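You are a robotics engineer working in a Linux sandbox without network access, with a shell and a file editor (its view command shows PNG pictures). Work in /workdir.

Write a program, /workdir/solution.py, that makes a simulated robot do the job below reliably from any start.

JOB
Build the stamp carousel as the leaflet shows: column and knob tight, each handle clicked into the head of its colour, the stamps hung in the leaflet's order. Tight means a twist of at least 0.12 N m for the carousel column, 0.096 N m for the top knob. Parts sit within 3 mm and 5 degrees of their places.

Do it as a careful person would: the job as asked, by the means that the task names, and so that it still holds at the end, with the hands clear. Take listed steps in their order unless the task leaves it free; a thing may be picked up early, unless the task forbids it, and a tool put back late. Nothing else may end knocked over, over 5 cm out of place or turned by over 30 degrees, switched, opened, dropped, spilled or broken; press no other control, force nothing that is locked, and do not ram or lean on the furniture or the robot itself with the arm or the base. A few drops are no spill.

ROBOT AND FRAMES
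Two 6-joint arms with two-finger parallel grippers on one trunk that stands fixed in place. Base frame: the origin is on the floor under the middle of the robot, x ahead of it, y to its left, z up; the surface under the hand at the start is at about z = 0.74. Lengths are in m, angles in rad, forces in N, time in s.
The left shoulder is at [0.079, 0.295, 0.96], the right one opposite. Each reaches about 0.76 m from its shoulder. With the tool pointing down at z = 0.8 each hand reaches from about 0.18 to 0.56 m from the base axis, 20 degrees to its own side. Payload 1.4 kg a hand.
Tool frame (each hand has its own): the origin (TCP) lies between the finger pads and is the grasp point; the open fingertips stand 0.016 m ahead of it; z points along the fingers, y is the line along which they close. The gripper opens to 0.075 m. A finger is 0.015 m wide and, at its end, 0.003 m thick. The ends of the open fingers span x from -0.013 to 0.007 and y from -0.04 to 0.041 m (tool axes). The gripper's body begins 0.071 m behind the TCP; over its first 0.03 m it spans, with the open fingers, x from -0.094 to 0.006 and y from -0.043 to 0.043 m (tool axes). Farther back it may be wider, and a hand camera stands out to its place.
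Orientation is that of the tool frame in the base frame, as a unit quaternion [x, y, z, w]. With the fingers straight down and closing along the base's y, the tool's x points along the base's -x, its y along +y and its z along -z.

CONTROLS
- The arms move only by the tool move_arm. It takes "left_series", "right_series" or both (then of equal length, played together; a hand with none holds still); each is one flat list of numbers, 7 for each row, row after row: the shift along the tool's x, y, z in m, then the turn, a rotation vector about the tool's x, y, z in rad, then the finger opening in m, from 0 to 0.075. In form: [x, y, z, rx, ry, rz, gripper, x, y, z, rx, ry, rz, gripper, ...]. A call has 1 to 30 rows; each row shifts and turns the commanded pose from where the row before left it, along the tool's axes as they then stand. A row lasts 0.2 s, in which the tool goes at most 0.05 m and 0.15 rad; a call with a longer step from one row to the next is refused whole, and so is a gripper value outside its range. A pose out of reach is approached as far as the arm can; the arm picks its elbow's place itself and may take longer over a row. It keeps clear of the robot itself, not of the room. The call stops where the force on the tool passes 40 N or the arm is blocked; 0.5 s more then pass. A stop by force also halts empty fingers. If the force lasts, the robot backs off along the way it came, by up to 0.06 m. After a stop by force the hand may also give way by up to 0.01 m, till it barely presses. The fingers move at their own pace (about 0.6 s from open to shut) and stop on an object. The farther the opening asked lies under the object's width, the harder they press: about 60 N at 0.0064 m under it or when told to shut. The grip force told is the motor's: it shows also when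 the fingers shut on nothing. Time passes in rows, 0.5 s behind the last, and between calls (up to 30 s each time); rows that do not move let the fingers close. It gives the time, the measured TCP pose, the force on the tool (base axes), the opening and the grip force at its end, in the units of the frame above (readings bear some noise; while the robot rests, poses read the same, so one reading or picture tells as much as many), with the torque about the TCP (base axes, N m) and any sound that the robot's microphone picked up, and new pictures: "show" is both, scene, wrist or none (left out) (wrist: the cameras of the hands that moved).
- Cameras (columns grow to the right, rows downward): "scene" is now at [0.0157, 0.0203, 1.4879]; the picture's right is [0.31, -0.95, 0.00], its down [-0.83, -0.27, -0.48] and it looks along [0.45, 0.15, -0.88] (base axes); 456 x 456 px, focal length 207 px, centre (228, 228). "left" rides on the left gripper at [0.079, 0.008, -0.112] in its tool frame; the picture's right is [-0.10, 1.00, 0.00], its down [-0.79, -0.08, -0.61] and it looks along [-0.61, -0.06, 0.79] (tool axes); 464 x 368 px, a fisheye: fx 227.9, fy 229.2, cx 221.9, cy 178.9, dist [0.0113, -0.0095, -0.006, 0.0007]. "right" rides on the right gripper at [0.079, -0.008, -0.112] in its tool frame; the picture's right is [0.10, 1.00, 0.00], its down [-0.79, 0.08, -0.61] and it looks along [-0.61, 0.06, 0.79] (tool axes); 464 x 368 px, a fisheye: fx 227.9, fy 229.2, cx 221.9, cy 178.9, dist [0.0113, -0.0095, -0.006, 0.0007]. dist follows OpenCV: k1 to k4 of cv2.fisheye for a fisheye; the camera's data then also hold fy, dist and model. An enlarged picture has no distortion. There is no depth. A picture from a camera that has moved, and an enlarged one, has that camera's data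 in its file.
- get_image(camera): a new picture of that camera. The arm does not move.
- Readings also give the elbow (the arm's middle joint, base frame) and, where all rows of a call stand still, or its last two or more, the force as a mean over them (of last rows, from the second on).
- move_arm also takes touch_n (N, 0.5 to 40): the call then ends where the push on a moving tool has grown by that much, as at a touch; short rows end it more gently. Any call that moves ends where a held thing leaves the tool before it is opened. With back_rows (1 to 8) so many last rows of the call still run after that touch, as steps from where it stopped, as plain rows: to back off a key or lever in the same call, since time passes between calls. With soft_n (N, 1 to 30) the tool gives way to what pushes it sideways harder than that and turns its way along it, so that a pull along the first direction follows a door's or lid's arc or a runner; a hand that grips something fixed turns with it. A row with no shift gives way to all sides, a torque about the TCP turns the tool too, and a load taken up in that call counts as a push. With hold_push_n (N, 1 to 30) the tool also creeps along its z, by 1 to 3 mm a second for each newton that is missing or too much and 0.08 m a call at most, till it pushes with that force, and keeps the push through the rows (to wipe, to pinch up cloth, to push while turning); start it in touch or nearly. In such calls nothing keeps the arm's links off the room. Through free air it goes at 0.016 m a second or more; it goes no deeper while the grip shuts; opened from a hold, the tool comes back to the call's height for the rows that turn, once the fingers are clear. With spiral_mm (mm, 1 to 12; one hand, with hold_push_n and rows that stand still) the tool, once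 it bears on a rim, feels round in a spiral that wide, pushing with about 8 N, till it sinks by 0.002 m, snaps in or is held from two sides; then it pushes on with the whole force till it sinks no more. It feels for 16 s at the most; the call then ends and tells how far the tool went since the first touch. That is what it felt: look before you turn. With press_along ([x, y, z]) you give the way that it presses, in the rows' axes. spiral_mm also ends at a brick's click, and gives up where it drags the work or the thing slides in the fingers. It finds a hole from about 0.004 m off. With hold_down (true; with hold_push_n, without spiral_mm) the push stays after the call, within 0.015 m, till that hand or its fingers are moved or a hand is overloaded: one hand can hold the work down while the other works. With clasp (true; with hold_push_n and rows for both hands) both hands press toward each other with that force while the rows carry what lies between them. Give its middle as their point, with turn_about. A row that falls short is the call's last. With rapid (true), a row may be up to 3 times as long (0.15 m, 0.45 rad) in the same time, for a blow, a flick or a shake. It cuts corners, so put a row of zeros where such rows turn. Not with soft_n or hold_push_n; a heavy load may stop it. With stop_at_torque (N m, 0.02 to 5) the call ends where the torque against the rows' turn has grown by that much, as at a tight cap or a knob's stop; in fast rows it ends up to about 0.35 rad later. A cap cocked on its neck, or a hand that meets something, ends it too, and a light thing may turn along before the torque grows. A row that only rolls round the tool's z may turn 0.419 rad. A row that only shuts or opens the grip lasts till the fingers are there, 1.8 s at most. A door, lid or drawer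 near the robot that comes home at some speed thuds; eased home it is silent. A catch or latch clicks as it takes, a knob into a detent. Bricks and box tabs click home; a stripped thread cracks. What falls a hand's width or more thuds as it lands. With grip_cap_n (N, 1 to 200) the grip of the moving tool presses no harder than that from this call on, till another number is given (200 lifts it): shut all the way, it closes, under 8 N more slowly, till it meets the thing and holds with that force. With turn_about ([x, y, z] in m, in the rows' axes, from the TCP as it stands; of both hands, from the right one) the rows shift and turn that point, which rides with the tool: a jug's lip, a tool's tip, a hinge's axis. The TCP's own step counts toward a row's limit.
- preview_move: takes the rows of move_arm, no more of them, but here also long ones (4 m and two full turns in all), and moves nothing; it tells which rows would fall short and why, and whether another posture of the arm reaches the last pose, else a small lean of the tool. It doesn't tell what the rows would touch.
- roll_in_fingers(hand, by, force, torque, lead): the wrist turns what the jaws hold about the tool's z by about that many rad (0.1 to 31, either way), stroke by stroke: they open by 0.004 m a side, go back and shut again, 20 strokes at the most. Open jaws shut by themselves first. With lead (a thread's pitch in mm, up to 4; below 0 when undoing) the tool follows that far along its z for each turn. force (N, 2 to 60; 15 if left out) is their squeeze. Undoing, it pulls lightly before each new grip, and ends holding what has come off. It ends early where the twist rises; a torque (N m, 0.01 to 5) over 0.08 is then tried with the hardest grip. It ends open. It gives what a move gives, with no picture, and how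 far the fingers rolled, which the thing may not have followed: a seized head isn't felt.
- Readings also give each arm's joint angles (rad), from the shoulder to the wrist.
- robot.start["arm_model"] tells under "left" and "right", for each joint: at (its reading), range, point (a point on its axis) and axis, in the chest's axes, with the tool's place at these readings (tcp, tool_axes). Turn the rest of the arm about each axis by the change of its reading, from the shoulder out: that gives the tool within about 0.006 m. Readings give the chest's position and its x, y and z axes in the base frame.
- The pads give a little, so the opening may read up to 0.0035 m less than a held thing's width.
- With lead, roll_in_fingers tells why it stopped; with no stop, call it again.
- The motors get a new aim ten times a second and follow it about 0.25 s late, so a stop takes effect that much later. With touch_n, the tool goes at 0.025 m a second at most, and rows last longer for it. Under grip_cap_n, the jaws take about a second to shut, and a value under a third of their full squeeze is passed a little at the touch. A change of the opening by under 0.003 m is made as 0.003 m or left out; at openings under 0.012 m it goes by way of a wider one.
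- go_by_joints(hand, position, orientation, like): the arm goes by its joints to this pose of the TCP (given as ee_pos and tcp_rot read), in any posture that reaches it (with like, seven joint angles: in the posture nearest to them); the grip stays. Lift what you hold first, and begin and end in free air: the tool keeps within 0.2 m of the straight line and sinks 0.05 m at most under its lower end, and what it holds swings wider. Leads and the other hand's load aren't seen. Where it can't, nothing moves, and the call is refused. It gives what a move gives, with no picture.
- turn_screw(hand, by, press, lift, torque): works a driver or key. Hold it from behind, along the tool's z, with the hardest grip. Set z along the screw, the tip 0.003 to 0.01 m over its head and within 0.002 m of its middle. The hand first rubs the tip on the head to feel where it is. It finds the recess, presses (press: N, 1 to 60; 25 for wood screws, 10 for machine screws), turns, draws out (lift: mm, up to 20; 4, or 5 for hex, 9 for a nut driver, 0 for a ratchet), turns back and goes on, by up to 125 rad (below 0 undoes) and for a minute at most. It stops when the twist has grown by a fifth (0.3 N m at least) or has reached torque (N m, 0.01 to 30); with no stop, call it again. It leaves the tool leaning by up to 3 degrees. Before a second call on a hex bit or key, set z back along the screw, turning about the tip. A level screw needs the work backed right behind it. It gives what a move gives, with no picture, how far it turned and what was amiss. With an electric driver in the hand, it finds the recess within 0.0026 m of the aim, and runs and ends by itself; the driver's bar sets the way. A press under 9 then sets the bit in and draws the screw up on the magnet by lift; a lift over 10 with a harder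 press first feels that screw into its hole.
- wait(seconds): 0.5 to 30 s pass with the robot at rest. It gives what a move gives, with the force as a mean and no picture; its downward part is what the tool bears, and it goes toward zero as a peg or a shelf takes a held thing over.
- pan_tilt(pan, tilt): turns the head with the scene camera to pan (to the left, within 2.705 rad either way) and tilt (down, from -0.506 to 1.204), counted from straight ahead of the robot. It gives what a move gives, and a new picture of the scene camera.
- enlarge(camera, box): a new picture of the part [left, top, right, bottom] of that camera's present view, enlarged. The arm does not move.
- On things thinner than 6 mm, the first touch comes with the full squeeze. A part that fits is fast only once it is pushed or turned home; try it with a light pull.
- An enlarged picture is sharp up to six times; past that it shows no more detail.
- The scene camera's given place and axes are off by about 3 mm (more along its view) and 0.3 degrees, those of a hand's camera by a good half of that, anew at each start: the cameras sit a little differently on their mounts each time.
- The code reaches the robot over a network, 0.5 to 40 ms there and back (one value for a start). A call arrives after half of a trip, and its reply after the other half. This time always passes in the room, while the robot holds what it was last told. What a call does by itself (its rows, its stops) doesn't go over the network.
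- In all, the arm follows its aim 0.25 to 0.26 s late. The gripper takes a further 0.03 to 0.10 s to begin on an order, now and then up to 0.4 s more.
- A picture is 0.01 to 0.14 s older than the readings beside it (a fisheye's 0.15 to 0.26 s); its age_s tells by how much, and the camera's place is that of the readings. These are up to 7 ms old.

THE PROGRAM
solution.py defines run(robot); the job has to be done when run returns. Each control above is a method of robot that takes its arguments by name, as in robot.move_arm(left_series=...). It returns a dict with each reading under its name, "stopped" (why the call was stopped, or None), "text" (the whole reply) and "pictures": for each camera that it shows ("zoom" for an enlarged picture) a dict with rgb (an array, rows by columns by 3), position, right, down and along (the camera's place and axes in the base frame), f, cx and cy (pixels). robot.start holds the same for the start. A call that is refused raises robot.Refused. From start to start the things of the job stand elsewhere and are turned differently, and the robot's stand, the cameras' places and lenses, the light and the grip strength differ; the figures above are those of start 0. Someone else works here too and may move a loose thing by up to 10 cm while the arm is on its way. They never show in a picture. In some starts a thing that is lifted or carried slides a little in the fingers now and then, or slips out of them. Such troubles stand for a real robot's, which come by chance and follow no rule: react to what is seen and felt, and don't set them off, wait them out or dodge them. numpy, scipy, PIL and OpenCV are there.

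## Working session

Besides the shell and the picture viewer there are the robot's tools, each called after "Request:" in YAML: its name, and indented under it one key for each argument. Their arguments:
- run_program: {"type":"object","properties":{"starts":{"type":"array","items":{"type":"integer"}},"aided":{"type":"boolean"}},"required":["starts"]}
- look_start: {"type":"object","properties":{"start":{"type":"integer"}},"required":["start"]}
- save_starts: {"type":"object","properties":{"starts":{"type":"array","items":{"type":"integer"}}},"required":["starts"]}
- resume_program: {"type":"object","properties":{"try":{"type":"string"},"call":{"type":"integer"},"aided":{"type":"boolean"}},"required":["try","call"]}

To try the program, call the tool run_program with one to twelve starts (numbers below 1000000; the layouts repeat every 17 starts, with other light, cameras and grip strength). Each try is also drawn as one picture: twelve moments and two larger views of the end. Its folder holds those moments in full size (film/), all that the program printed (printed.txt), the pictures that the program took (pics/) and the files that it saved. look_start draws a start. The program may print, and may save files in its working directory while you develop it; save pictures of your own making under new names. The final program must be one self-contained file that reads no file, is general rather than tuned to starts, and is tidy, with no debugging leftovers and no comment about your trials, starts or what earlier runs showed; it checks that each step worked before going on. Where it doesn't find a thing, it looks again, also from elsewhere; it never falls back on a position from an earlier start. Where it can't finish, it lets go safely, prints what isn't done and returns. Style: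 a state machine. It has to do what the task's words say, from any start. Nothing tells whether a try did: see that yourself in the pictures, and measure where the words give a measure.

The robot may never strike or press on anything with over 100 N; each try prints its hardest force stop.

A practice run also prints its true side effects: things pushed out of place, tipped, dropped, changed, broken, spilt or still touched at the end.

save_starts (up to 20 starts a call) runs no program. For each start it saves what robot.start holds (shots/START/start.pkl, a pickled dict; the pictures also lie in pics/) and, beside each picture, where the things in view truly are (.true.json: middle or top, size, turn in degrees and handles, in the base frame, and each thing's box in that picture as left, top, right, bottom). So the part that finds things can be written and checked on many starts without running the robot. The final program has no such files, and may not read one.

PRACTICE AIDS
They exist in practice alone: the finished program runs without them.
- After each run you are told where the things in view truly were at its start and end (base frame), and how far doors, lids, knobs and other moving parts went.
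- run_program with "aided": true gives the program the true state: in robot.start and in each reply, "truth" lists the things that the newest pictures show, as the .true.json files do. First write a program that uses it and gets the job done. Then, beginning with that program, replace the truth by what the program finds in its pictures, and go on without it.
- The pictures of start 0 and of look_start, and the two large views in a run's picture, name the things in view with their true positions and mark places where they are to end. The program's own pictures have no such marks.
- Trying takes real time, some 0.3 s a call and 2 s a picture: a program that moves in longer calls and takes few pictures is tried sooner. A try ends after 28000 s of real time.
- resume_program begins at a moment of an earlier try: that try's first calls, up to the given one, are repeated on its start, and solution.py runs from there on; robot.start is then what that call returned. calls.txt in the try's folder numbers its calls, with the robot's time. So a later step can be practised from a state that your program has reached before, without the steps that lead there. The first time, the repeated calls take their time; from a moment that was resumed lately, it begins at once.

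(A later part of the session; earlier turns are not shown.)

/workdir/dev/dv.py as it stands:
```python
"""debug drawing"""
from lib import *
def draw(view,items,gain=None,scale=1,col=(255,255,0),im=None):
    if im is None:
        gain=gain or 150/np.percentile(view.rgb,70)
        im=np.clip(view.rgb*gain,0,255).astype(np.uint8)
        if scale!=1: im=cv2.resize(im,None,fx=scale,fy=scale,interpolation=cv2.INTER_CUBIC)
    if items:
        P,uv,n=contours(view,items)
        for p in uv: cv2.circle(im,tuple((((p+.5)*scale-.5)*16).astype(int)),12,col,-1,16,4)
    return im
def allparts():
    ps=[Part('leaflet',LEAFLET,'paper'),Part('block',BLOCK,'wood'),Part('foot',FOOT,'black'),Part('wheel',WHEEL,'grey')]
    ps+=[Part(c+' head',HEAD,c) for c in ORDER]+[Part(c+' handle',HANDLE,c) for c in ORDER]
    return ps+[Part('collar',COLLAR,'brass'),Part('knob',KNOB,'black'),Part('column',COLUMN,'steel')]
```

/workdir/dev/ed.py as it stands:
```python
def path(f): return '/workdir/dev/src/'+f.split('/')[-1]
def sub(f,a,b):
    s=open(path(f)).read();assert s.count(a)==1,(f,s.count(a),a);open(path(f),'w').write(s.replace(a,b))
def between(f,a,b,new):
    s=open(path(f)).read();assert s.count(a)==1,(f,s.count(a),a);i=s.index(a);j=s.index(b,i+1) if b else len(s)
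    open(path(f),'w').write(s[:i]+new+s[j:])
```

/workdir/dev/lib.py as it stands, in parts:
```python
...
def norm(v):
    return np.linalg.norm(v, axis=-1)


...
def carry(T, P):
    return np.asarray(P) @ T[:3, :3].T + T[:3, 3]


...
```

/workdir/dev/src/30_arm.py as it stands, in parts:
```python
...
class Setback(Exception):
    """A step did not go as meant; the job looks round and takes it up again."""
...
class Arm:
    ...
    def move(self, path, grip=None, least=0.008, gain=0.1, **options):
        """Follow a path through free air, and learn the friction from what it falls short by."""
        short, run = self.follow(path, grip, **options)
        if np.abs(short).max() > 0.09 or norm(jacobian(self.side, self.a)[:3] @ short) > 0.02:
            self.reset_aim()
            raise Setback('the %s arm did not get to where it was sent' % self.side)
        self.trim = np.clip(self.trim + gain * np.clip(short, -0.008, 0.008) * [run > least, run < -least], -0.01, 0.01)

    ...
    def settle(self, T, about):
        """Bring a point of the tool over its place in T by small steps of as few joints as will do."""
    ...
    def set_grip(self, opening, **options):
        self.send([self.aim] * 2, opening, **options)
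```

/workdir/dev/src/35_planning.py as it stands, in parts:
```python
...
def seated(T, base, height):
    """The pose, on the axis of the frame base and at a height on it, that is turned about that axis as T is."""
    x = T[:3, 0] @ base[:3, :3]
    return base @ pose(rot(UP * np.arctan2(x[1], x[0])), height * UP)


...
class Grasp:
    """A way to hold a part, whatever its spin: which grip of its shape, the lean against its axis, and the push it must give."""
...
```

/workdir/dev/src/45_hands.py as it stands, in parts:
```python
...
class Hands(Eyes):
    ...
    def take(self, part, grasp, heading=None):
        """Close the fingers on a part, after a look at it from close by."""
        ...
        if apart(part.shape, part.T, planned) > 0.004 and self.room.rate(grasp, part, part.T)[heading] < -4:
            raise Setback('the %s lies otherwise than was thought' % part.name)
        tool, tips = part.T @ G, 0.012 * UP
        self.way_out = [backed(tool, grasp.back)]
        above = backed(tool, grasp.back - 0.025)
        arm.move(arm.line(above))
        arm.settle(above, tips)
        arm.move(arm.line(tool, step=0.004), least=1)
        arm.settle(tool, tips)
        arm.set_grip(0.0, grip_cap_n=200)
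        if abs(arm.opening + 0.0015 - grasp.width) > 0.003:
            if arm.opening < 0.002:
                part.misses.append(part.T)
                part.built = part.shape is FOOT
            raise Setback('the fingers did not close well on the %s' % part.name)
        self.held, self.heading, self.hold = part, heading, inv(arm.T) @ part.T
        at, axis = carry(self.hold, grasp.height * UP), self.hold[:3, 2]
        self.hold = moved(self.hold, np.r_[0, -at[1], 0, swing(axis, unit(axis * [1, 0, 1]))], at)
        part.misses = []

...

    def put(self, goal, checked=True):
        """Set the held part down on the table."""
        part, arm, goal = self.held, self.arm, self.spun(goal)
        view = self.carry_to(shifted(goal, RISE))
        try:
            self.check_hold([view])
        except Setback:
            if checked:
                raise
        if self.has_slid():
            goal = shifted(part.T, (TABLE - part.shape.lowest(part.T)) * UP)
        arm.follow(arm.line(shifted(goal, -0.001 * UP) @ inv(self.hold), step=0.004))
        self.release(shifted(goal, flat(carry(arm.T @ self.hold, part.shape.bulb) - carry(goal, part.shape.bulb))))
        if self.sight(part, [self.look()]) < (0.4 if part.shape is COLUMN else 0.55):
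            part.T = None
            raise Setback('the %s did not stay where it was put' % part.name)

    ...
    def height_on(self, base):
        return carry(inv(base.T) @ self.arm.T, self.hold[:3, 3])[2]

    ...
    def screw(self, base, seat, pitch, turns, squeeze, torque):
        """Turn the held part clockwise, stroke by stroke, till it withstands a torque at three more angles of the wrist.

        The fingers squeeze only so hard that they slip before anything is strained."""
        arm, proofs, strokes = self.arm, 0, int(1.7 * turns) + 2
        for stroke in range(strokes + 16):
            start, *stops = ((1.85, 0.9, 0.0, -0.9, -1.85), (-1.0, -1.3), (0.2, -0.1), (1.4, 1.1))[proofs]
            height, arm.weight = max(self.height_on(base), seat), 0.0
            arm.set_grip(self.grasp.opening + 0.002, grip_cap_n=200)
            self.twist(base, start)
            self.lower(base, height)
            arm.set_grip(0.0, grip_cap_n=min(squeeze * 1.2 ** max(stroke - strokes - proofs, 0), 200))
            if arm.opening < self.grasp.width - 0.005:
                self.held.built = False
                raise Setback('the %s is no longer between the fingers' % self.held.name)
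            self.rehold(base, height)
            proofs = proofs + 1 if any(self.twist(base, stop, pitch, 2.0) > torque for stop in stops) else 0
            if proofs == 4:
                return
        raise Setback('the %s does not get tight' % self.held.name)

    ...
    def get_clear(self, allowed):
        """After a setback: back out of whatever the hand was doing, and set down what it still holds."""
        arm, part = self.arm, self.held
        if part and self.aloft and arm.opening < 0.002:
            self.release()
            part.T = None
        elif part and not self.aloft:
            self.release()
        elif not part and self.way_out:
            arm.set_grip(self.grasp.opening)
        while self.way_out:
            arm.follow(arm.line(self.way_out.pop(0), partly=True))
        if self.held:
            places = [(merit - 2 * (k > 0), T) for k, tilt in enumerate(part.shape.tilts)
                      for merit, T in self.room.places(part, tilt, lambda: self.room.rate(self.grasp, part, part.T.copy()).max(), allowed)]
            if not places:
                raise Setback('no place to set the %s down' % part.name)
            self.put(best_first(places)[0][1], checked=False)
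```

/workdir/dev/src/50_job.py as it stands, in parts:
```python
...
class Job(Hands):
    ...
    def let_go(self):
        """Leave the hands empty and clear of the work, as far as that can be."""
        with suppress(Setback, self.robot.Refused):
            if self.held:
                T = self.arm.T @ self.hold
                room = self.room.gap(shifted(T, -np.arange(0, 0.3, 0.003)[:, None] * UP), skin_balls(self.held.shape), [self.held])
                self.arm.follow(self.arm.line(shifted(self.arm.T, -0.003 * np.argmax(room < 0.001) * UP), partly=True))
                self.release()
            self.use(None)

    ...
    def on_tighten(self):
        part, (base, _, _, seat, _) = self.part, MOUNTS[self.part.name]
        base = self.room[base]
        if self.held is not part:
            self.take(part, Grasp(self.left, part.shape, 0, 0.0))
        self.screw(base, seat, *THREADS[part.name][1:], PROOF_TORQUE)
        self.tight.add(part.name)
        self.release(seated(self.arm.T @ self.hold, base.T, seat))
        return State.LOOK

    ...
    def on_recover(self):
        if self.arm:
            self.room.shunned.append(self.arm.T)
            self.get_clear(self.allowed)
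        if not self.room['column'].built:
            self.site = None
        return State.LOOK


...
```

```bash
cd /workdir/dev; cat src/35_planning.py; cat dbg.py
```

```text
# ---------------------------------------------------------------- planning

LEANS, HEADINGS = np.radians([*range(-140, 141, 5), 52.5, 57.5]), np.radians(np.arange(0, 360, 10))
RISE, HANG = 0.02 * UP, 0.0584
SIGHT_LINE = np.outer(np.linspace(0.3, 0.9, 7), [0.079, 0, -0.112, 0])
PLATFORM, NEXT_BENCH = (Slab((200, 1000, 200), []), pose(p=(0.078, 0, 0.675))), Slab((900, 400, 80), [])

# Where a part may be gripped, best first: the height on its axis, how far that point lies ahead of the TCP,
# and the gap beside it for each open finger.
GRIPS = {HEAD: [(13, 8, 5), (19, 12, 4)], COLLAR: [(7, 11.5, 5)], KNOB: [(21, 7, 5), (22, 11, 4)],
         WHEEL: [(14, 9, 5), (18, 11, 5)], FOOT: [(29, 11, 5)], COLUMN: [(80, 8.5, 5), (60, 8.5, 4), (40, 9.5, 3.5)],
         HANDLE: [(51.5, 8, 5), (52, 11, 3.5), (27, 10, 5), (27, 12.5, 2.5)], STAMP: [(66, 9, 5), (66, 11, 3.5), (41, 10, 4)]}


@cache
def hand_balls(opening):
    """Balls (x, y, z, radius) that stand for the hand, in the tool frame; those farther back are padded more."""
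    balls = [(x, y, -0.083, 0.012) for x in np.linspace(-0.082, -0.006, 4) for y in (-0.033, 0, 0.033)]
    balls += [(-0.044, 0, -0.125, 0.04), (-0.044, 0, -0.175, 0.04), (0.04, 0, -0.125, 0.014), (-0.08, 0, -0.108, 0.02)]
    balls += [(0.088 + x, y, -0.124 + z, 0.008) for y in (-0.015, 0, 0.015)
              for x, z in ((0.0015, 0.01), (0.01, -0.0015), (-0.0015, -0.01), (-0.01, 0.0015))]
    for z in np.array([15, 12, 8.5, 4.5, 0, -6, -13, -21, -30, -40, -50, -60]) / 1000:
        x0, x1, y0, y1 = (np.interp(-z, -FINGER[:, 0], column) for column in FINGER.T[1:])
        r = (y1 - y0) / 2
        balls += [(x, s * (opening / 2 + y0 + r), z, r) for s in (1, -1) for x in np.linspace(x0 - r, x1 + r, 5)]
    balls = np.array(balls)
    balls[:, 3] += 0.035 * np.maximum(-balls[:, 2] - 0.01, 0)
    return balls


def skin_balls(shape, T=np.eye(4)):
    P = carry(T, shape.skin)
    return np.c_[P, np.zeros(len(P))]


def backed(T, by):
    return T @ pose(p=-by * UP)


def seated(T, base, height):
    """The pose, on the axis of the frame base and at a height on it, that is turned about that axis as T is."""
    x = T[:3, 0] @ base[:3, :3]
    return base @ pose(rot(UP * np.arctan2(x[1], x[0])), height * UP)


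def hanging(wheel, slot, out=HANG, up=0.0):
    """The pose of a stamp at a slot of the wheel, so far from its middle and so far over its rest."""
    return wheel.T @ pose(rot(UP * slot * np.pi / 3)) @ pose(p=(out, 0, Wheel.THICK - 0.0537 + up))


def way_off(wheel, slot):
    return (hanging(wheel, slot, 0.1, 0.011) - hanging(wheel, slot))[:3, 3]


class Grasp:
    """A way to hold a part, whatever its spin: which grip of its shape, the lean against its axis, and the push it must give."""

    def __init__(self, arm, shape, grip, lean, push=0.0):
        self.arm, self.shape, self.grip, self.lean, self.push = arm, shape, grip, lean, push
        self.height, self.depth, gap = np.array(GRIPS[shape][grip]) / 1000
        self.width = 2 * shape.radius_at(self.height)
        self.opening = max(self.width + 2 * gap, 0.0125)
        self.back = max(0.045, (shape.length - self.height - self.depth + 0.026) * (abs(lean) < 0.3))

    def tool(self, heading):
        """The tool's pose in the part's frame."""
        return pose(tool_axes(heading, self.lean), self.height * UP) @ pose(p=(0.001, 0, -self.depth))

    def ease(self, T):
        """How good the grasp can be with the part resting at T on a bare table."""
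        tool, balls = T @ self.tool(HEADINGS), hand_balls(self.opening)
        gap = (tool[:, 2, :3] @ balls[:, :3].T + tool[:, 2, 3:] - balls[:, 3]).min(1) - TABLE
        return np.max(-2 * np.exp(-gap / 0.002) - 2 * (1 + tool[:, 2, 2]) - 3 * tool[:, 2, 1] ** 2)


class Room:
    """What is known of the table, and which moves are free on it. Tool poses at which a step went wrong are shunned."""

    def __init__(self):
        parts = [Part('leaflet', LEAFLET, 'paper'), Part('block', BLOCK, 'wood'), Part('foot', FOOT, 'black'),
                 Part('wheel', WHEEL, 'grey'), *(Part(colour + ' head', HEAD, colour) for colour in ORDER),
                 *(Part(colour + ' handle', HANDLE, colour) for colour in ORDER), Part('collar', COLLAR, 'brass'),
                 Part('knob', KNOB, 'black'), Part('column', COLUMN, 'steel')]
        self.parts = {part.name: part for part in parts}
        self.fences, self.ground, self.shunned = [PLATFORM], None, []

    def __getitem__(self, name):
        return self.parts[name]

    def halves(self, colour):
        return self[colour + ' head'], self[colour + ' handle']

    def join(self, colour):
        """Make one part of a head and the handle that is clicked into it."""
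        stamp = Part(colour + ' stamp', STAMP, colour, self.parts.pop(colour + ' head').T)
        del self.parts[colour + ' handle']
        self.parts[stamp.name] = stamp
        return stamp

    def group(self, part):
        """The parts that move as one with this one."""
        return [other for other in self.parts.values() if other is part or other.built and part.built]

    def loose(self):
        return [part for part in self.parts.values() if part.shape in GRIPS and not part.built]

    def hung(self):
        return [part for part in self.parts.values() if part.shape is STAMP and part.built]

    def missing(self):
        return [part for part in self.parts.values() if part.T is None]

    def items(self, skip=()):
        return [part.item for part in self.parts.values() if part.T is not None and part not in skip]

    def stake_out(self):
        """Take the ground that the parts lie on as safe table, and fence off the work beside it."""
        places = np.array([part.place[:2] for part in self.parts.values() if part.T is not None and part.shape is not LEAFLET])
        self.ground = np.array([places.min(0), places.max(0) + [0, 0.06]])
        self.fences = [PLATFORM, (NEXT_BENCH, pose(p=(0.5, self.ground[1, 1] + 0.245, TABLE)))]

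    @contextmanager
    def fenced(self, item):
        """Plan as if one more thing stood on the table."""
        self.fences.append(item)
        yield
        self.fences.pop()

    def inland(self, P):
        """How far points lie inside the safe ground."""
        return np.minimum(P[..., :2] - self.ground[0], self.ground[1] - P[..., :2]).min(-1)

    def grid(self):
        return np.stack(np.meshgrid(*(np.arange(low, high, 0.01) for low, high in self.ground.T), [0]), -1).reshape(-1, 3)

    @staticmethod
    def space(P, items, heights=(0.01, 0.025, 0.12)):
        """How far the items are from an upright line through each point."""
        return np.min([shape.distance(carry(inv(T), P + (TABLE + z) * UP)) for shape, T in items for z in heights], 0)

    def spots(self, part, allowed, count=50):
        """Points of the table with the most room round them, and how much room each has."""
        P = self.grid()
        room = np.minimum(np.minimum(self.inland(P) + 0.01, 0.1), self.space(P, self.items([part]) + self.fences)) * allowed(P)
        found, merit = [], np.where(room > 0.03, room - 0.05 * P[:, 0], -np.inf)
        while len(found) < count and merit.max() > -np.inf:
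            k = merit.argmax()
            found.append((P[k], room[k]))
            merit[norm(P - P[k]) < 0.032] = -np.inf
        return found

    def places(self, part, tilt, worth, allowed):
        """Free poses for a part on the table, best first; worth() rates the part where it is supposed to be."""
        here, start, found = part.T, part.place, []
        for spot, free in self.spots(part, allowed):
            cost = 0.5 * np.exp((0.035 - free) / 0.015) + 0.3 * norm(flat(spot - start))
            for yaw in np.arange(12 if tilt else 1) * np.pi / 6:
                T = part.shape.resting(tilt, yaw)
                part.T = T = shifted(T, flat(spot - carry(T, part.shape.middle)))
                if self.gap(T[None], skin_balls(part.shape), [part], None)[0] > 0.012 and self.inland(part.place) > 0.015:
                    found.append((worth() - cost, T))
        part.T = here
        return best_first(found)

    def gap(self, T, balls, skip=(), floor=TABLE):
        """For each frame, the least gap between its balls and the things, up to 0.03."""
        P = np.swapaxes(T[:, :3, :3] @ balls[:, :3].T + T[:, :3, 3:], 1, 2)
        return self.gap_at(P, np.broadcast_to(balls[:, 3], P.shape[:2]), skip, floor)

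    def gap_at(self, P, radius, skip=(), floor=TABLE):
        gap = np.minimum(P[..., 2] - (floor or 0) - radius, 0.03)
        low, high = (P - radius[..., None]).min((0, 1)) - 0.03, (P + radius[..., None]).max((0, 1)) + 0.03
        for shape, T in self.items(skip) + self.fences:
            middle = carry(T, shape.middle)
            if np.all((middle > low - shape.size) & (middle < high + shape.size)):
                near = np.square(P - middle).sum(-1) < np.square(shape.size + radius + 0.03)
                gap[near] = np.minimum(gap[near], shape.distance(carry(inv(T), P[near])) - radius[near])
        return gap.min(-1)

    def link_gap(self, arm, a, skip=()):
        """The least gap between the forearm or the wrist's motor and the things, or between the hand's camera and the shoulder."""
        T, points, axes = chain(arm.side, a)
        t, out = np.linspace(0, 1, 6)[:, None], np.array([(0.025, 0.01), (0.055, 0.01)])
        P = np.hstack([points[:, 2, None] * t + points[:, 3, None] * (1 - t), points[:, 4, None] + out @ axes[:, 4:]])
        gap = self.gap_at(carry(arm.cal.base, P), np.tile([0.055] * 6 + [0.043] * 2, (len(a), 1)), skip)
        return np.minimum(gap, norm((T @ [0.088, 0, -0.124, 1])[:, :3] - SHOULDER[arm.side] + 0.03 * UP) - 0.115)

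    def rate(self, grasp, part, T, way=RISE, floor=-7.0):
        """How good the grasp is at each heading with the part at T and a way out: 0 is ideal, and -inf where it can't be."""
        arm, tool, skip = grasp.arm, T @ grasp.tool(HEADINGS), [] if T is part.T else [part]
        merit = np.full(len(HEADINGS), -np.inf)
        ok = (tool[:, 2, 2] < -0.45) & (np.abs(tool[:, 2, 1]) < 0.7)
        if not ok.any():
            return merit
        ways = np.stack([tool, backed(tool, 0.02), backed(tool, grasp.back), shifted(tool, way)])
        a = arm.joints_for(ways)
        ok &= ~np.isnan(a).any((0, 2))
        if not ok.any():
            return merit
        spare = arm.room_to_move(a[:, ok]).min(0) / [0.1, 0.1, 0.3, 0.12, 0.12, 0.15]
        merit[ok] = -np.exp(-spare).sum(1) - 0.5 * (1 + tool[ok, 2, 2]) - 3 * tool[ok, 2, 1] ** 2 - 0.15 * grasp.grip
        merit[ok] -= 0.04 * (a[0, ok, 4] ** 2 + a[0, ok, 5] ** 2)
        if grasp.push:
            tip, points, axes = chain(arm.side, a[0, ok])
            give = np.abs(np.cross(axes, tip[:, None, :3, 3] - points)[..., 2] * grasp.push / STIFFNESS).max(1)
            merit[ok] -= np.interp(give, [0.15, 0.21], [0, 5])
        for bad in self.shunned:
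            merit -= np.exp(-(norm(tool[:, :3, 3] - bad[:3, 3]) / 0.12) ** 2 - 4 * np.square(tool - bad)[:, :3, :3].sum((1, 2)))
        ok &= merit > floor
        if ok.any():
            balls = hand_balls(grasp.opening)
            parts = [self.gap(way[ok], balls[which], skip) for way, which in
                     ((ways[0], balls[:, 2] > -0.025), (ways[0], balls[:, 2] < -0.025), (ways[1], ...), (ways[2], ...))]
            gaps = np.array(parts + [self.link_gap(arm, a[0, ok], skip)])
            merit[ok] -= (2 * np.exp(-gaps / np.array([0.0015, 0.003, 0.002, 0.003, 0.005])[:, None])).max(0)
            merit[ok] -= np.interp(self.gap(ways[3, ok], SIGHT_LINE, [part], None), [0, 0.008], [2, 0])
        return np.where(ok & (merit > floor), merit, -np.inf)

    def grasps(self, arms, part, T, leans=LEANS, way=RISE, push=0.0):
        """The grasps that work with the part at T, with their merits, best first."""
        found = [Grasp(arm, part.shape, grip, lean, push) for arm in arms for grip in range(len(GRIPS[part.shape])) for lean in leans]
        return best_first([(self.rate(grasp, part, T, way).max(), grasp) for grasp in found])

    def match(self, grasps, part, T, least=-np.inf):
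        """The best of these rated grasps that also works with the part at T, and its merit there and here."""
        best = least, None
        for merit, grasp in grasps:
            if merit - 0.4 > best[0]:
                best = max(best, (merit + self.rate(grasp, part, T).max(), grasp), key=lambda entry: entry[0])
        return best

    def route(self, arm, goal, opening, load=(), skip=()):
        """Corners of a way to the joint angles goal on which the hand and its load stay clear of everything."""
        def raised(a):
            T = arm.pose_at(a)
            inward = unit(flat(SHOULDER[arm.side] - T[:3, 3]))
            tried = arm.joints_for(np.array([shifted(T, up * UP + pull * inward) for up in (0.025, 0.05, 0.09, 0.14, 0.2)
                                             for pull in (0, 0.4 * up, 0.8 * up + 0.02)]), 0.02).reshape(5, 3, 6)
            return [a] + [next(b for b in row if not np.isnan(b).any()) for row in tried if not np.isnan(row).all()]

        def halfway(a, b):
            A, M, B = arm.pose_at(np.array([a, (a + b) / 2, b]))
            aside = unit(np.cross(B[:3, 3] - A[:3, 3], UP))
            tried = [*arm.joints_for(np.array([shifted(M, by * aside) for by in (-0.16, -0.08, 0.08, 0.16)]), 0.02),
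                     *((a + b) / 2 + np.outer([0, 0.12, 0.3, 0.6], [0, -1, 0.6, 0.4, 0, 0]))]
            return [m for m in tried if not np.isnan(m).any()]

        def improve(best, routes):
            t = np.linspace(0, 1, 9)[1:, None]
            paths = np.array([np.concatenate([r[:1]] + [a + t * (b - a) for a, b in zip(r, r[1:])]) for r in routes])
            tools = arm.pose_at(paths)
            steps = norm(np.diff(tools[..., :3, 3], axis=1)) + 0.1 * norm(np.diff(paths, axis=1)) + 1e-9
            runs = np.cumsum(np.pad(steps, [(0, 0), (1, 0)]), 1)
            costs = runs[:, -1] + 99 * (arm.room_to_move(paths[:, 1:-1]).min((1, 2)) < -0.01)
            if len(load):
                costs += 2 * np.maximum(tools[..., 2, 3].max(1) - tools[:, [0, -1], 2, 3].max(1), 0)
            for k in np.argsort(costs):
                if costs[k] > best[0]:
                    break
                along = np.linspace(0, runs[k, -1], int(runs[k, -1] / 0.012) + 2)
                path = np.stack([np.interp(along, runs[k], q) for q in paths[k].T], 1)
                tool = arm.pose_at(path)
                gap = np.minimum(self.gap(tool, balls, skip, TABLE + 0.01), self.link_gap(arm, path, skip))
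                need = np.minimum(0.027, np.minimum(gap[0] + 0.3 * along, gap[-1] + 0.3 * along[::-1]) - 0.001)
                lacks = np.maximum(need - gap, 0) / (np.maximum(need, 0) + 0.003)
                lack = lacks.max()
                cost = costs[k] + 2 * lack + 6 * lack ** 2 + 30 * np.square(lacks).sum() * along[1]
                if len(load):
                    cost += 5 * np.maximum(0.02 - self.inland(tool[:, :3, 3]), 0).sum() * along[1] / 0.03
                best = min(best, (cost, lack, routes[k]), key=lambda entry: entry[0])
            return best

        start, random = arm.a, np.random.default_rng(0)
        balls = np.vstack([hand_balls(round(opening, 3)), *load])
        best = improve((np.inf,), [np.array([start, a, m, b, goal]) for a in raised(start) for b in raised(goal) for m in halfway(a, b)])
        for tries, spread in enumerate((0.1, 0.3, 0.04) * 15):
            if best[1] > (0.15 if tries < 15 else 0.35):
                bends = random.normal(0, spread, (30, 5, 6)) * (random.random((30, 5, 1)) < 0.5) * [0.7, 0.7, 1, 1, 1, 2]
                best = improve(best, best[2] + bends * np.array([0, 1, 1, 1, 0])[:, None])
        if best[1] > 0.6:
            raise Setback('no free way for the %s arm' % arm.side)
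        return best[2][1:]
"""experiment harness: call counting, checkpoints at every state, tracing, overlays"""
from lib import *
import lib,pickle,time,os,io,sys,hashlib,traceback,json,re
from dv import draw
np.set_printoptions(precision=1,suppress=True,linewidth=190)
SH={n:getattr(lib,n) for n in dir(lib) if n.isupper() and isinstance(getattr(lib,n),(Round,Slab))}
T0=time.time()
LOGF=[None]
def log(*a):
    if LOGF[0] is None: LOGF[0]=open('log.txt','w')
    print(*a,file=LOGF[0],flush=True)
SEEN=set()
class Rob:
    def __init__(s,r,n=0): s.r,s.n,s.start,s.Refused=r,n,r.start,r.Refused;s.truth=r.start.get('truth');s.clock=r.start.get('clock',0);s.last=r.start
    def __getattr__(s,k):
        def f(**kw):
            s.n+=1;rep=getattr(s.r,k)(**kw);s.clock=rep.get('clock',s.clock);s.last=rep
            if rep.get('truth'): s.truth=rep['truth']
            if rep.get('pictures') and os.path.isdir('pics'):
                new=set(os.listdir('pics'))-SEEN;SEEN.update(new);open('pics.txt','a').write('%d %s\n'%(s.n,' '.join(sorted(x for x in new if x.endswith('png')))))
            if rep.get('heard'): log('  [%d] heard: %s'%(s.n,rep['heard']))
            if 'out of reach' in rep.get('text',''): log('  [%d] STOPPED REACH: %s'%(s.n,rep['text'][:300]))
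            if rep.get('stopped'): log('  [%d] STOPPED: %s'%(s.n,rep['stopped']))
            return rep
        return f
def key(rep): return hashlib.md5(repr([rep.get(k) for k in ('clock','left_ee_pos','right_ee_pos','left_wrist_force','right_wrist_force')]).encode()).hexdigest()[:12]
class Pk(pickle.Pickler):
    def persistent_id(s,o):
        if isinstance(o,Rob): return 'robot'
        if isinstance(o,(Round,Slab)):
            for n,v in SH.items():
                if v is o: return n
def save(H):
    os.makedirs('ck',exist_ok=True)
    keep=[A.reply for A in H.arms]
    for A in H.arms: A.reply={**{k:v for k,v in A.reply.items() if k!='truth'},'pictures':{}}
    p='ck/%d.pkl'%H.robot.n
    if not os.path.exists(p):
        with open(p,'wb') as f: Pk(f).dump((H.robot.n,H))
    for A,r in zip(H.arms,keep): A.reply=r
def ck(run,n,robot=None):
    R=Rob(robot,n) if robot else None
    class U(pickle.Unpickler):
        def persistent_load(s,k): return R if k=='robot' else SH[k]
    J=U(open('/workdir/runs/%s/ck/%d.pkl'%(run,n),'rb')).load()[1];J.room.__dict__.setdefault('shunned',[]);return J
def snap(H,view,tag,items=None):
    if not SNAP[0]: return
    c=time.process_time()
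    im=draw(view,H.others() if items is None else items,scale=1.5 if view.size[0]<600 else 1)
    cv2.putText(im,'%d %s'%(H.robot.n,tag),(5,22),0,.7,(0,255,0),2)
    k=0
    while os.path.exists('v/%04d_%d.jpg'%(H.robot.n,k)): k+=1
    os.makedirs('v',exist_ok=True);cv2.imwrite('v/%04d_%d.jpg'%(H.robot.n,k),im[...,::-1],[1,88])
def mm(v): return np.asarray(v)*1000
def diff(A,B,about=(0,0,0)): return np.r_[carry(A,about)-carry(B,about),rotvec(A[:3,:3]@B[:3,:3].T)]*1000
SNAP=[1];VERB=[1]
def wrap(C,name):
    def deco(f):
        f0=getattr(C,name)
        setattr(C,name,lambda *a,**k:f(f0,*a,**k))
    return deco
def trace():
    @wrap(Eyes,'sight')
    def _(f,self,part,views,*a,**k):
        T=part.T;r=f(self,part,views,*a,**k);log('  [%d] sight %s %.2f'%(self.robot.n,part.name,r),diff(part.T,T,part.shape.bulb)[[0,1,2,5]])
        if not isinstance(views[-1],Plan): snap(self,views[-1],'sight %s %.2f'%(part.name,r))
        return r
    @wrap(Eyes,'check_hold')
    def _(f,self,views,*a,**k):
        h=self.hold
        try: r=f(self,views,*a,**k)
        except Setback: snap(self,views[-1],'hold FAIL');raise
        log('  [%d] hold %.2f'%(self.robot.n,r),diff(self.hold,h,self.grasp.height*UP));snap(self,views[-1],'hold %.2f'%r)
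        return r
    @wrap(lib,'locate')
    def _(f,view,*a):
        r=f(view,*a);log('  [%d] locate(%d) %.2f'%(CUR[0].robot.n,a[-1],r[0]),diff(r[2],view.T,(0,0,.15)));return r
    @wrap(Eyes,'seek')
    def _(f,self,plan,parts):
        parts=list(parts);old={p:p.T for p in parts};f(self,plan,parts)
        if len(parts)<19:
            for p in parts: log('  [%d] sought %s:'%(self.robot.n,p.name),None if p.T is None else (mm(p.place),'tilt %.0f'%np.degrees(slant(p.T)),None if old[p] is None else 'moved %.1f'%mm(apart(p.shape,p.T,old[p]))))
        snap(self,plan,'plan')
    @wrap(Eyes,'confirm')
    def _(f,self,plan):
        old={p:p.T for p in self.room.parts.values()};r=f(self,plan)
        for p,T in old.items():
            if T is not None and p.T is not None and not p.built and apart(p.shape,p.T,T)>.001: log('  [%d] confirm moved %s'%(self.robot.n,p.name),diff(p.T,T,p.shape.bulb)[[0,1,2,5]])
        return r
    @wrap(Eyes,'follow_carousel')
    def _(f,self,plan):
        f(self,plan);w=self.room['wheel']
        if self.room.hung(): log('  [%d] wheel tilt %.0f stamps'%(self.robot.n,mm(slant(w.T))),*[mm(carry(inv(hanging(w,self.first_slot+ORDER.index(p.colour))),p.T[:3,3])) for p in self.room.hung()])
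    @wrap(Hands,'lower')
    def _(f,self,base,height,*a,**k):
        Q=self.arm.T@self.hold;r=f(self,base,height,*a,**k);P=self.arm.T@self.hold
        v=unit(flat(Q[:3,3]-self.arm.camera[:3,3]));d=Q[:3,3]-base.T[:3,3]
        log('  [%d] lower %.1f %s ->'%(self.robot.n,height*1e3,a),mm(P[:3,3]-base.T[:3,3]),mm(P[:2,2]),'from',mm([d@v,np.cross(v,d)[2],d[2]]),mm(Q[:2,2]));return r
    @wrap(Hands,'twist')
    def _(f,self,base,to,*a,**k):
        r=f(self,base,to,*a,**k);P=self.arm.T@self.hold
        log('  [%d] twist %.2f -> %.2f Nm'%(self.robot.n,to,r),mm(P[:3,3]-base.T[:3,3]),'open %.1f'%mm(self.arm.opening));return r
    @wrap(Hands,'take')
    def _(f,self,part,g,h=None):
        log('  [%d] take %s %s grip %d lean %.0f merit %.2f at'%(self.robot.n,part.name,g.arm.side,g.grip,np.degrees(g.lean),self.room.rate(g,part,part.T).max()),mm(part.place))
        try: f(self,part,g,h)
        finally: log('  [%d] took: opening %.1f (width %.1f)'%(self.robot.n,mm(g.arm.opening),mm(g.width)))
    @wrap(Hands,'put')
    def _(f,self,goal,*a,**k):
        log('  [%d] put %s at'%(self.robot.n,self.held.name),mm(carry(goal,self.held.shape.bulb)));f(self,goal,*a,**k)
    @wrap(Arm,'settle')
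    def _(f,self,T,about,*a,**k):
        n=self.robot.n;r=f(self,T,about,*a,**k);log('  [%d] settle(%d)'%(self.robot.n,self.robot.n-n),diff(self.T,T,about));return r
    @wrap(Arm,'follow')
    def _(f,self,path,*a,**k):
        r=f(self,path,*a,**k)
        open('moves.txt','a').write('%d %s %.1f rows %d a %s short %s pull %s %s\n'%(self.robot.n,self.side[0],self.robot.clock,len(path),np.round(self.a,2).tolist(),mm(r[0]),mm(self.aim-self.q),k.get('force','')));return r
    @wrap(Job,'step')
    def _(f,self):
        CUR[0]=self
        if self.state is not State.CHOOSE:
            log('== [%d] %s %s  robot %.0f s, real %.0f s'%(self.robot.n,self.state.name,self.undone()[:1],self.robot.clock,time.time()-T0))
        save(self)
        if self.state is State.CHOOSE and self.robot.truth: open('truth.jsonl','a').write(json.dumps([self.robot.n,self.robot.truth],default=lambda o:o.tolist())+'\n')
        if STOP[0] and STOP[0](self): raise Stop()
        return f(self)
    def pr(*a):
        log('!! [%d]'%CUR[0].robot.n,*a);print('[%d]'%CUR[0].robot.n,*a)
        e=sys.exc_info()[1]
        if e is not None and not isinstance(e,Setback): log(traceback.format_exc());print(traceback.format_exc()[-500:])
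    lib.print=pr
class Stop(Exception): pass
CUR=[None];STOP=[None]
def drive(robot,stop=None,prepare=None,at=None):
    trace();STOP[0]=stop
    J=ck(*at,robot) if at else Job(Rob(robot))
    log('started',time.strftime('%H:%M:%S'))
    CUR[0]=J
    if prepare: prepare(J)
    try: J.run()
    except Stop: print('stopped at',J.robot.n,J.state.name)
    except Exception: log(traceback.format_exc());print(traceback.format_exc()[-600:])
    print('calls %d robot %.0f s real %.0f s'%(J.robot.n,J.robot.clock,time.time()-T0));log('END real %.0f'%(time.time()-T0))
    return J
def pic(f):
    from PIL import Image
    j=json.load(open(f[:-4]+'.json'));j['rgb']=np.array(Image.open(f).convert('RGB'));return j
```

```bash
cd /workdir/dev; cp -r src /workdir/tmp/src_057; cat > /tmp/e1.py <<'EOF'
from ed import *
sub('45_hands.py',"""        arm.settle(tool, tips)
        arm.set_grip(0.0, grip_cap_n=200)
""","""        arm.settle(tool, tips)
        if norm(carry(arm.T, tips) - carry(tool, tips)) > 0.0035:
            raise Setback('the hand is held off the %s' % part.name)
        arm.set_grip(0.0, grip_cap_n=200)
""")
sub('30_arm.py',"[run > least, run < -least], -0.01, 0.01)","[run > least, run < -least], -0.02, 0.02)")
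sub('50_job.py',"""        if self.arm:
            self.room.shunned.append(self.arm.T)
            self.get_clear(self.allowed)
""","""        if self.arm:
            self.room.shunned += [] if self.has_lost() else [self.arm.T]
            self.get_clear(self.allowed)
""")
sub('45_hands.py',"""    def put(self, goal, checked=True):""","""    def has_lost(self):
        \"\"\"Whether the fingers are empty that should be carrying a part.\"\"\"
        return self.held and self.aloft and self.arm.opening < 0.002

    def put(self, goal, checked=True):""")
sub('45_hands.py',"        if part and self.aloft and arm.opening < 0.002:\n","        if self.has_lost():\n")
sub('45_hands.py',"arm, proofs, strokes = self.arm, 0, int(1.7 * turns) + 2","arm, hold, proofs, strokes = self.arm, self.hold, 0, int(1.7 * turns) + 2")
sub('45_hands.py',"height, arm.weight = max(self.height_on(base), seat), 0.0\n","height, self.hold, arm.weight = max(self.height_on(base), seat), hold, 0.0\n")
sub('50_job.py',"""        if self.held is not part:
            self.take(part, Grasp(self.left, part.shape, 0, 0.0))
""","""        if self.held is not part:
            part.T = seated(part.T, base.T, seat)
            self.take(part, Grasp(self.left, part.shape, 0, 0.0))
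""")
sub('45_hands.py',"""        if self.held:
            places = [""","""        if self.held:
            self.grasp = Grasp(arm, part.shape, self.grasp.grip, np.arctan2(-self.hold[0, 2], -self.hold[2, 2]))
            places = [""")
EOF
python3 - <<'EOF'
import sys
sys.path.insert(0,'/workdir/dev')
exec(open('/tmp/e1.py').read())
EOF
cat src/25_finding.py
```

```text
# ---------------------------------------------------------------- finding the parts

ORDER = ('red', 'orange', 'yellow', 'green', 'blue', 'purple')
SMALL = 0.045

# The ranges of hue, saturation and brightness, all against the grey of the table.
PAINT = {'red': (-14, 9, 0.35, 1, 0, 9), 'orange': (10, 26, 0.48, 1, 0, 9), 'yellow': (36, 62, 0.45, 1, 0, 9),
         'green': (105, 165, 0.28, 1, 0, 9), 'blue': (205, 230, 0.42, 1, 0, 9), 'purple': (240, 290, 0.26, 1, 0, 9),
         'brass': (33, 56, 0.4, 1, 0, 9), 'wood': (23, 38, 0.22, 0.53, 0, 9), 'black': (-60, 300, 0, 0.35, 0, 0.55),
         'grey': (-60, 300, 0, 0.35, 0, 0.82), 'steel': (-60, 300, 0, 0.3, 0.5, 9), 'paper': (-60, 300, 0, 1, 0, 9)}


class Part:
    """A thing on the table: its pose (None while unknown), and whether it belongs to the carousel yet."""

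    def __init__(self, name, shape, colour, T=None):
        self.name, self.shape, self.colour = name, shape, colour
        self.T, self.built, self.misses = T, shape is FOOT, []

    @property
    def item(self):
        return self.shape, self.T

    @property
    def place(self):
        return carry(self.T, self.shape.bulb)

    def trust(self, T):
        """Less than 1 for a pose at which the hand's camera has looked for the part in vain."""
        return 0.7 ** sum(apart(self.shape, T, missed) < 0.005 for missed in self.misses)


def apart(shape, A, B):
    """How far a part is in one pose from where it is in another."""
    return norm(carry(A, shape.ends) - carry(B, shape.ends)).max()


def painted(hsv, colour):
    h0, h1, s0, s1, v0, v1 = PAINT[colour]
    hue, saturation, value = (hsv[..., 0] + 60) % 360 - 60, hsv[..., 1], hsv[..., 2]
    return (h0 <= hue) & (hue <= h1) & (s0 <= saturation) & (saturation <= s1) & (v0 <= value) & (value <= v1)


class Plan(View):
    """Pictures from one place joined into one that looks straight down."""

    PIXEL, NEAR, FAR = 0.001, np.array([0.1, -0.52]), np.array([0.98, 0.64])

    def __init__(self, views):
        eye = views[0].T[:3, 3]
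        height, width = ((self.FAR - self.NEAR) / self.PIXEL).round().astype(int)
        cy, cx = (self.FAR - eye[:2]) / self.PIXEL
        picture = dict(right=(0, -1, 0), down=(-1, 0, 0), along=(0, 0, -1), position=eye, cx=cx, cy=cy,
                       f=(eye[2] - TABLE - 0.012) / self.PIXEL, rgb=np.zeros((8, 8, 3)))
        super().__init__(picture)
        P = self.at_height(np.stack(np.meshgrid(np.arange(0, width, 4), np.arange(0, height, 4)), -1) + 1.5, TABLE)
        total = np.zeros((height, width, 4), np.float32)
        for view in views:
            uv = cv2.resize(view.project(P).clip(-999, 999).astype(np.float32), (width, height))
            inside = np.pad(~view.blind[1:-1, 1:-1], 1).astype(np.uint8)
            share = (cv2.distanceTransform(inside, cv2.DIST_L1, 3) * (view.f[0] / views[0].f[0]) ** 3)[..., None]
            total += cv2.remap(np.dstack([view.rgb * share, share]).astype(np.float32), uv, None, cv2.INTER_LINEAR)
        super().__init__({**picture, 'rgb': total[..., :3] / (total[..., 3:] + 1e-6)})
        self.blind = grown(total[..., 3] < 0.5, 3)
        self.taken = self.blind.copy()

    @cached_property
    def hsv(self):
        """Hue, saturation and brightness against the bare table nearby."""
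        (u0, v0), (u1, v1) = self.project([(0.58, 0.35, TABLE), (0.3, -0.25, TABLE)]).astype(int)
        grey = np.median(self.rgb[v0:v1, u0:u1][~self.blind[v0:v1, u0:u1]][::7], 0)
        hsv = cv2.cvtColor(cv2.GaussianBlur((self.rgb / grey).astype(np.float32), (0, 0), 1), cv2.COLOR_RGB2HSV)
        saturation, value, level = hsv[::8, ::8, 1], hsv[::8, ::8, 2], 1.0
        for _ in range(4):
            bare = np.exp(-(np.log(value / level + 1e-6) / 0.2) ** 2 - (saturation / 0.12) ** 2) * ~self.blind[::8, ::8]
            level = (cv2.GaussianBlur(bare * value, (0, 0), 7) + 1e-3) / (cv2.GaussianBlur(bare, (0, 0), 7) + 1e-3)
        hsv[..., 2] /= cv2.resize(level, tuple(self.size))
        return hsv

    def claim(self, shape, T):
        window, mask = self.cover(shape.blocks(), T)
        self.taken[window] |= grown(mask, 1) & (shape is not BLOCK)
        self.slopes[(..., *window)] *= 1 - 0.8 * grown(mask, 2)

    def put(self, shape, T, uv):
        """T shifted level till the shape's bulb shows at a pixel."""
        bulb = carry(T, shape.bulb)
        return shifted(T, self.at_height(uv, bulb[2]) - bulb)

    def filling(self, mask, shape, T):
        """How much of the shape's cover the mask fills, and how much of the mask spills round it."""
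        window, cover = self.cover(shape.blocks(), T)
        area = max(cover.sum(), 1)
        return (mask[window] & cover).sum() / area, (mask[window] & grown(cover, 4) & (cover == 0)).sum() / area

    def by_colour(self, shape, poses, mask):
        """Likely poses of a small part, from the blobs of its colour."""
        _, labels, stats, _ = cv2.connectedComponentsWithStats(grown(~grown(~mask, 5), 5).astype(np.uint8))
        blobs = (labels > 0) & (stats[:, cv2.CC_STAT_AREA] < 5000)[labels]
        depth = cv2.GaussianBlur(cv2.distanceTransform(blobs.astype(np.uint8), cv2.DIST_L2, 5), (0, 0), 2)
        spots = [uv for uv, size in peaks(depth, 20, 20) if size > 0.45 * shape.radius / self.PIXEL]
        tried = [self.put(shape, T, uv) for uv in spots for T in poses]
        found = [search([self], shape, T, 0.008, step=0.002) for T in tried if self.filling(mask, shape, T)[0] > 0.45]
        return [((match + np.subtract(*self.filling(mask, shape, T)) / 2) * usual(shape, T), T) for match, T in found]

    def by_edges(self, shape, poses, mask, others):
        """Likely poses of a large part, from edges that match its own on all its sides."""
        inner = np.pad(mask[60:-60, 80:-80], [(60, 60), (80, 80)])
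        found, share = [], cv2.blur(inner.astype(np.float32), (31, 31))[::2, ::2] ** 2
        if shape is COLUMN:
            spots = self.project([T[:3, 3] for other, T in others if other is not LEAFLET]).astype(np.int32)
            away = cv2.distanceTransform(cv2.fillConvexPoly(np.ones_like(mask, np.uint8), cv2.convexHull(spots), 0), cv2.DIST_L2, 3)
            share /= 1 + (away[::2, ::2] * self.PIXEL / 0.12) ** 4
        for T in poses:
            _, uv, normal = contour(self, shape, T, spacing=5, whole=True)
            at = self.project(carry(T, shape.bulb)).round().astype(int)
            long, wide = np.linalg.svd(uv - uv.mean(0), full_matrices=False)[2]
            side = np.where(np.abs(normal @ long) > 0.6, 0, np.sign((uv - uv.mean(0)) @ wide))
            match = np.prod([self.matches(uv[side == k], normal[side == k], -at, self.size - 1 - at).clip(0.01)
                             for k in (-1, 0, 1)], 0) ** (1 / 3) * share
            found += [(merit, self.put(shape, T, 2 * spot)) for spot, merit in peaks(match, 12, 3)]
        return found

    def paint_of(self, part):
        mask = painted(self.hsv, part.colour) & ~self.taken
        if part.shape.size < SMALL and part.colour != 'black':
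            mask = ~grown(~grown(mask, 6), 6) & ~self.taken
        return mask

    def judge(self, shape, T, others, mask):
        """How well (0 to 1) the picture bears out a pose near T, and that pose."""
        small = shape.size < SMALL
        match, T = search([self], shape, T, 0.004 if small else 0.013, np.linspace(-0.06, 0.06, 7) * (1 + small), others)
        if shape is not COLUMN:
            sigma = [0.01, 0.01, 1e-5, 1e-4, 1e-4, 0.2]
            T = fit([self], [(shape, T)], carry(T, shape.bulb), sigma, others, (3, 2, 2))[0] @ T
            match = (self.agreement(shape, T, others) + 2 * match) / 4
        fill, spill = self.filling(mask, shape, T)
        return 2 * match * min(1, (fill - small * spill) / 0.8), T

    def stacked(self, shape, T, others):
        """T, raised along the line of sight where it would lie inside one of the large parts."""
        large = [item for item in others if item[0] in (BLOCK, WHEEL, FOOT) and item[1][2, 3] < TABLE + 0.01]
        for up in np.arange(0, 0.03, 0.002) if large and shape in (HEAD, HANDLE, STAMP, KNOB, COLLAR) else ():
            sight = self.T[:3, 3] - carry(T, shape.bulb)
            raised = shifted(T, sight * up / sight[2])
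            if min(other.distance(carry(inv(To) @ raised, shape.skin)).min() for other, To in large) > (-0.001 if up else -0.005):
                return raised
        return T

    def find(self, part, others, likely=()):
        """Of the poses at rest and the likely ones, the one that the picture bears out best, after its merit."""
        shape, mask = part.shape, self.paint_of(part)
        if shape.size < SMALL:
            found = self.by_colour(shape, rests(shape), mask)
        else:
            found = self.by_edges(shape, rests(shape), mask, others)
        poses = [self.stacked(shape, T, others) for _, T in best_first(found)[:80 if shape is COLUMN else 6]]
        found = [self.judge(shape, T, others, mask) for T in poses]
        found = [(merit * usual(shape, T), T) for merit, T in found]
        found += [self.judge(shape, T, others, mask) for T in likely if self.filling(mask, shape, T)[0] > 0.45]
        return best_first([(0.0, None)] + [(merit * part.trust(T), T) for merit, T in found])[0]

    def shows_bulb(self, part, T):
        """Whether the part's colour shows where its bulb would be."""
        u, v = self.project(carry(T, part.shape.bulb)).round().astype(int)
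        return painted(self.hsv[v - 9:v + 10, u - 9:u + 10], part.colour).sum() > 120

    def hidden(self, part, others):
        """The share of the part's edges that is out of sight."""
        return 1 - len(contour(self, *part.item, others)[0]) / max(len(contour(self, *part.item)[0]), 1)


def usual(shape, T):
    """Less than 1 for a way of resting that the part seldom has."""
    odd = shape in (HEAD, KNOB, COLLAR) and slant(T) > 0.3 or shape is COLUMN and slant(T) < 0.3
    return 0.8 if odd or isinstance(shape, Round) and shape.lowest(T) > TABLE + 0.001 else 1.0


def rests(shape):
    """The ways that a part may be at rest, each somewhere in the middle of the table."""
    middle = np.array([0.45, 0.1, 0])
    if shape is LEAFLET:
        lean = pose(rot([0, LEAFLET_LEAN - np.pi / 2, 0]), TABLE * UP) @ pose(p=[shape.half[0], 0, 0])
        return [pose(rot(UP * yaw), (x, 0.2, 0)) @ lean for yaw in np.linspace(-0.15, 0.15, 7) for x in (0.58, 0.65)]
    if shape is BLOCK or shape is WHEEL:
        yaws = np.linspace(-0.4, 0.4, 17) if shape is BLOCK else np.arange(12) * np.pi / 36
        return [pose(rot(UP * yaw), middle + TABLE * UP) for yaw in yaws]
    count = {COLUMN: 72, KNOB: 12, COLLAR: 8}.get(shape, 30)
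    poses = [shape.resting(tilt, yaw) for tilt in shape.tilts
             for yaw in np.arange(count if np.sin(tilt) > 0.1 else 1) * 2 * np.pi / count]
    if shape is COLUMN:
        poses += [shifted(poses[0], (x, y, 0)) for x in (-0.14, 0, 0.14) for y in (-0.22, 0, 0.22) if x or y]
    return [shifted(T, middle) for T in poses]
```

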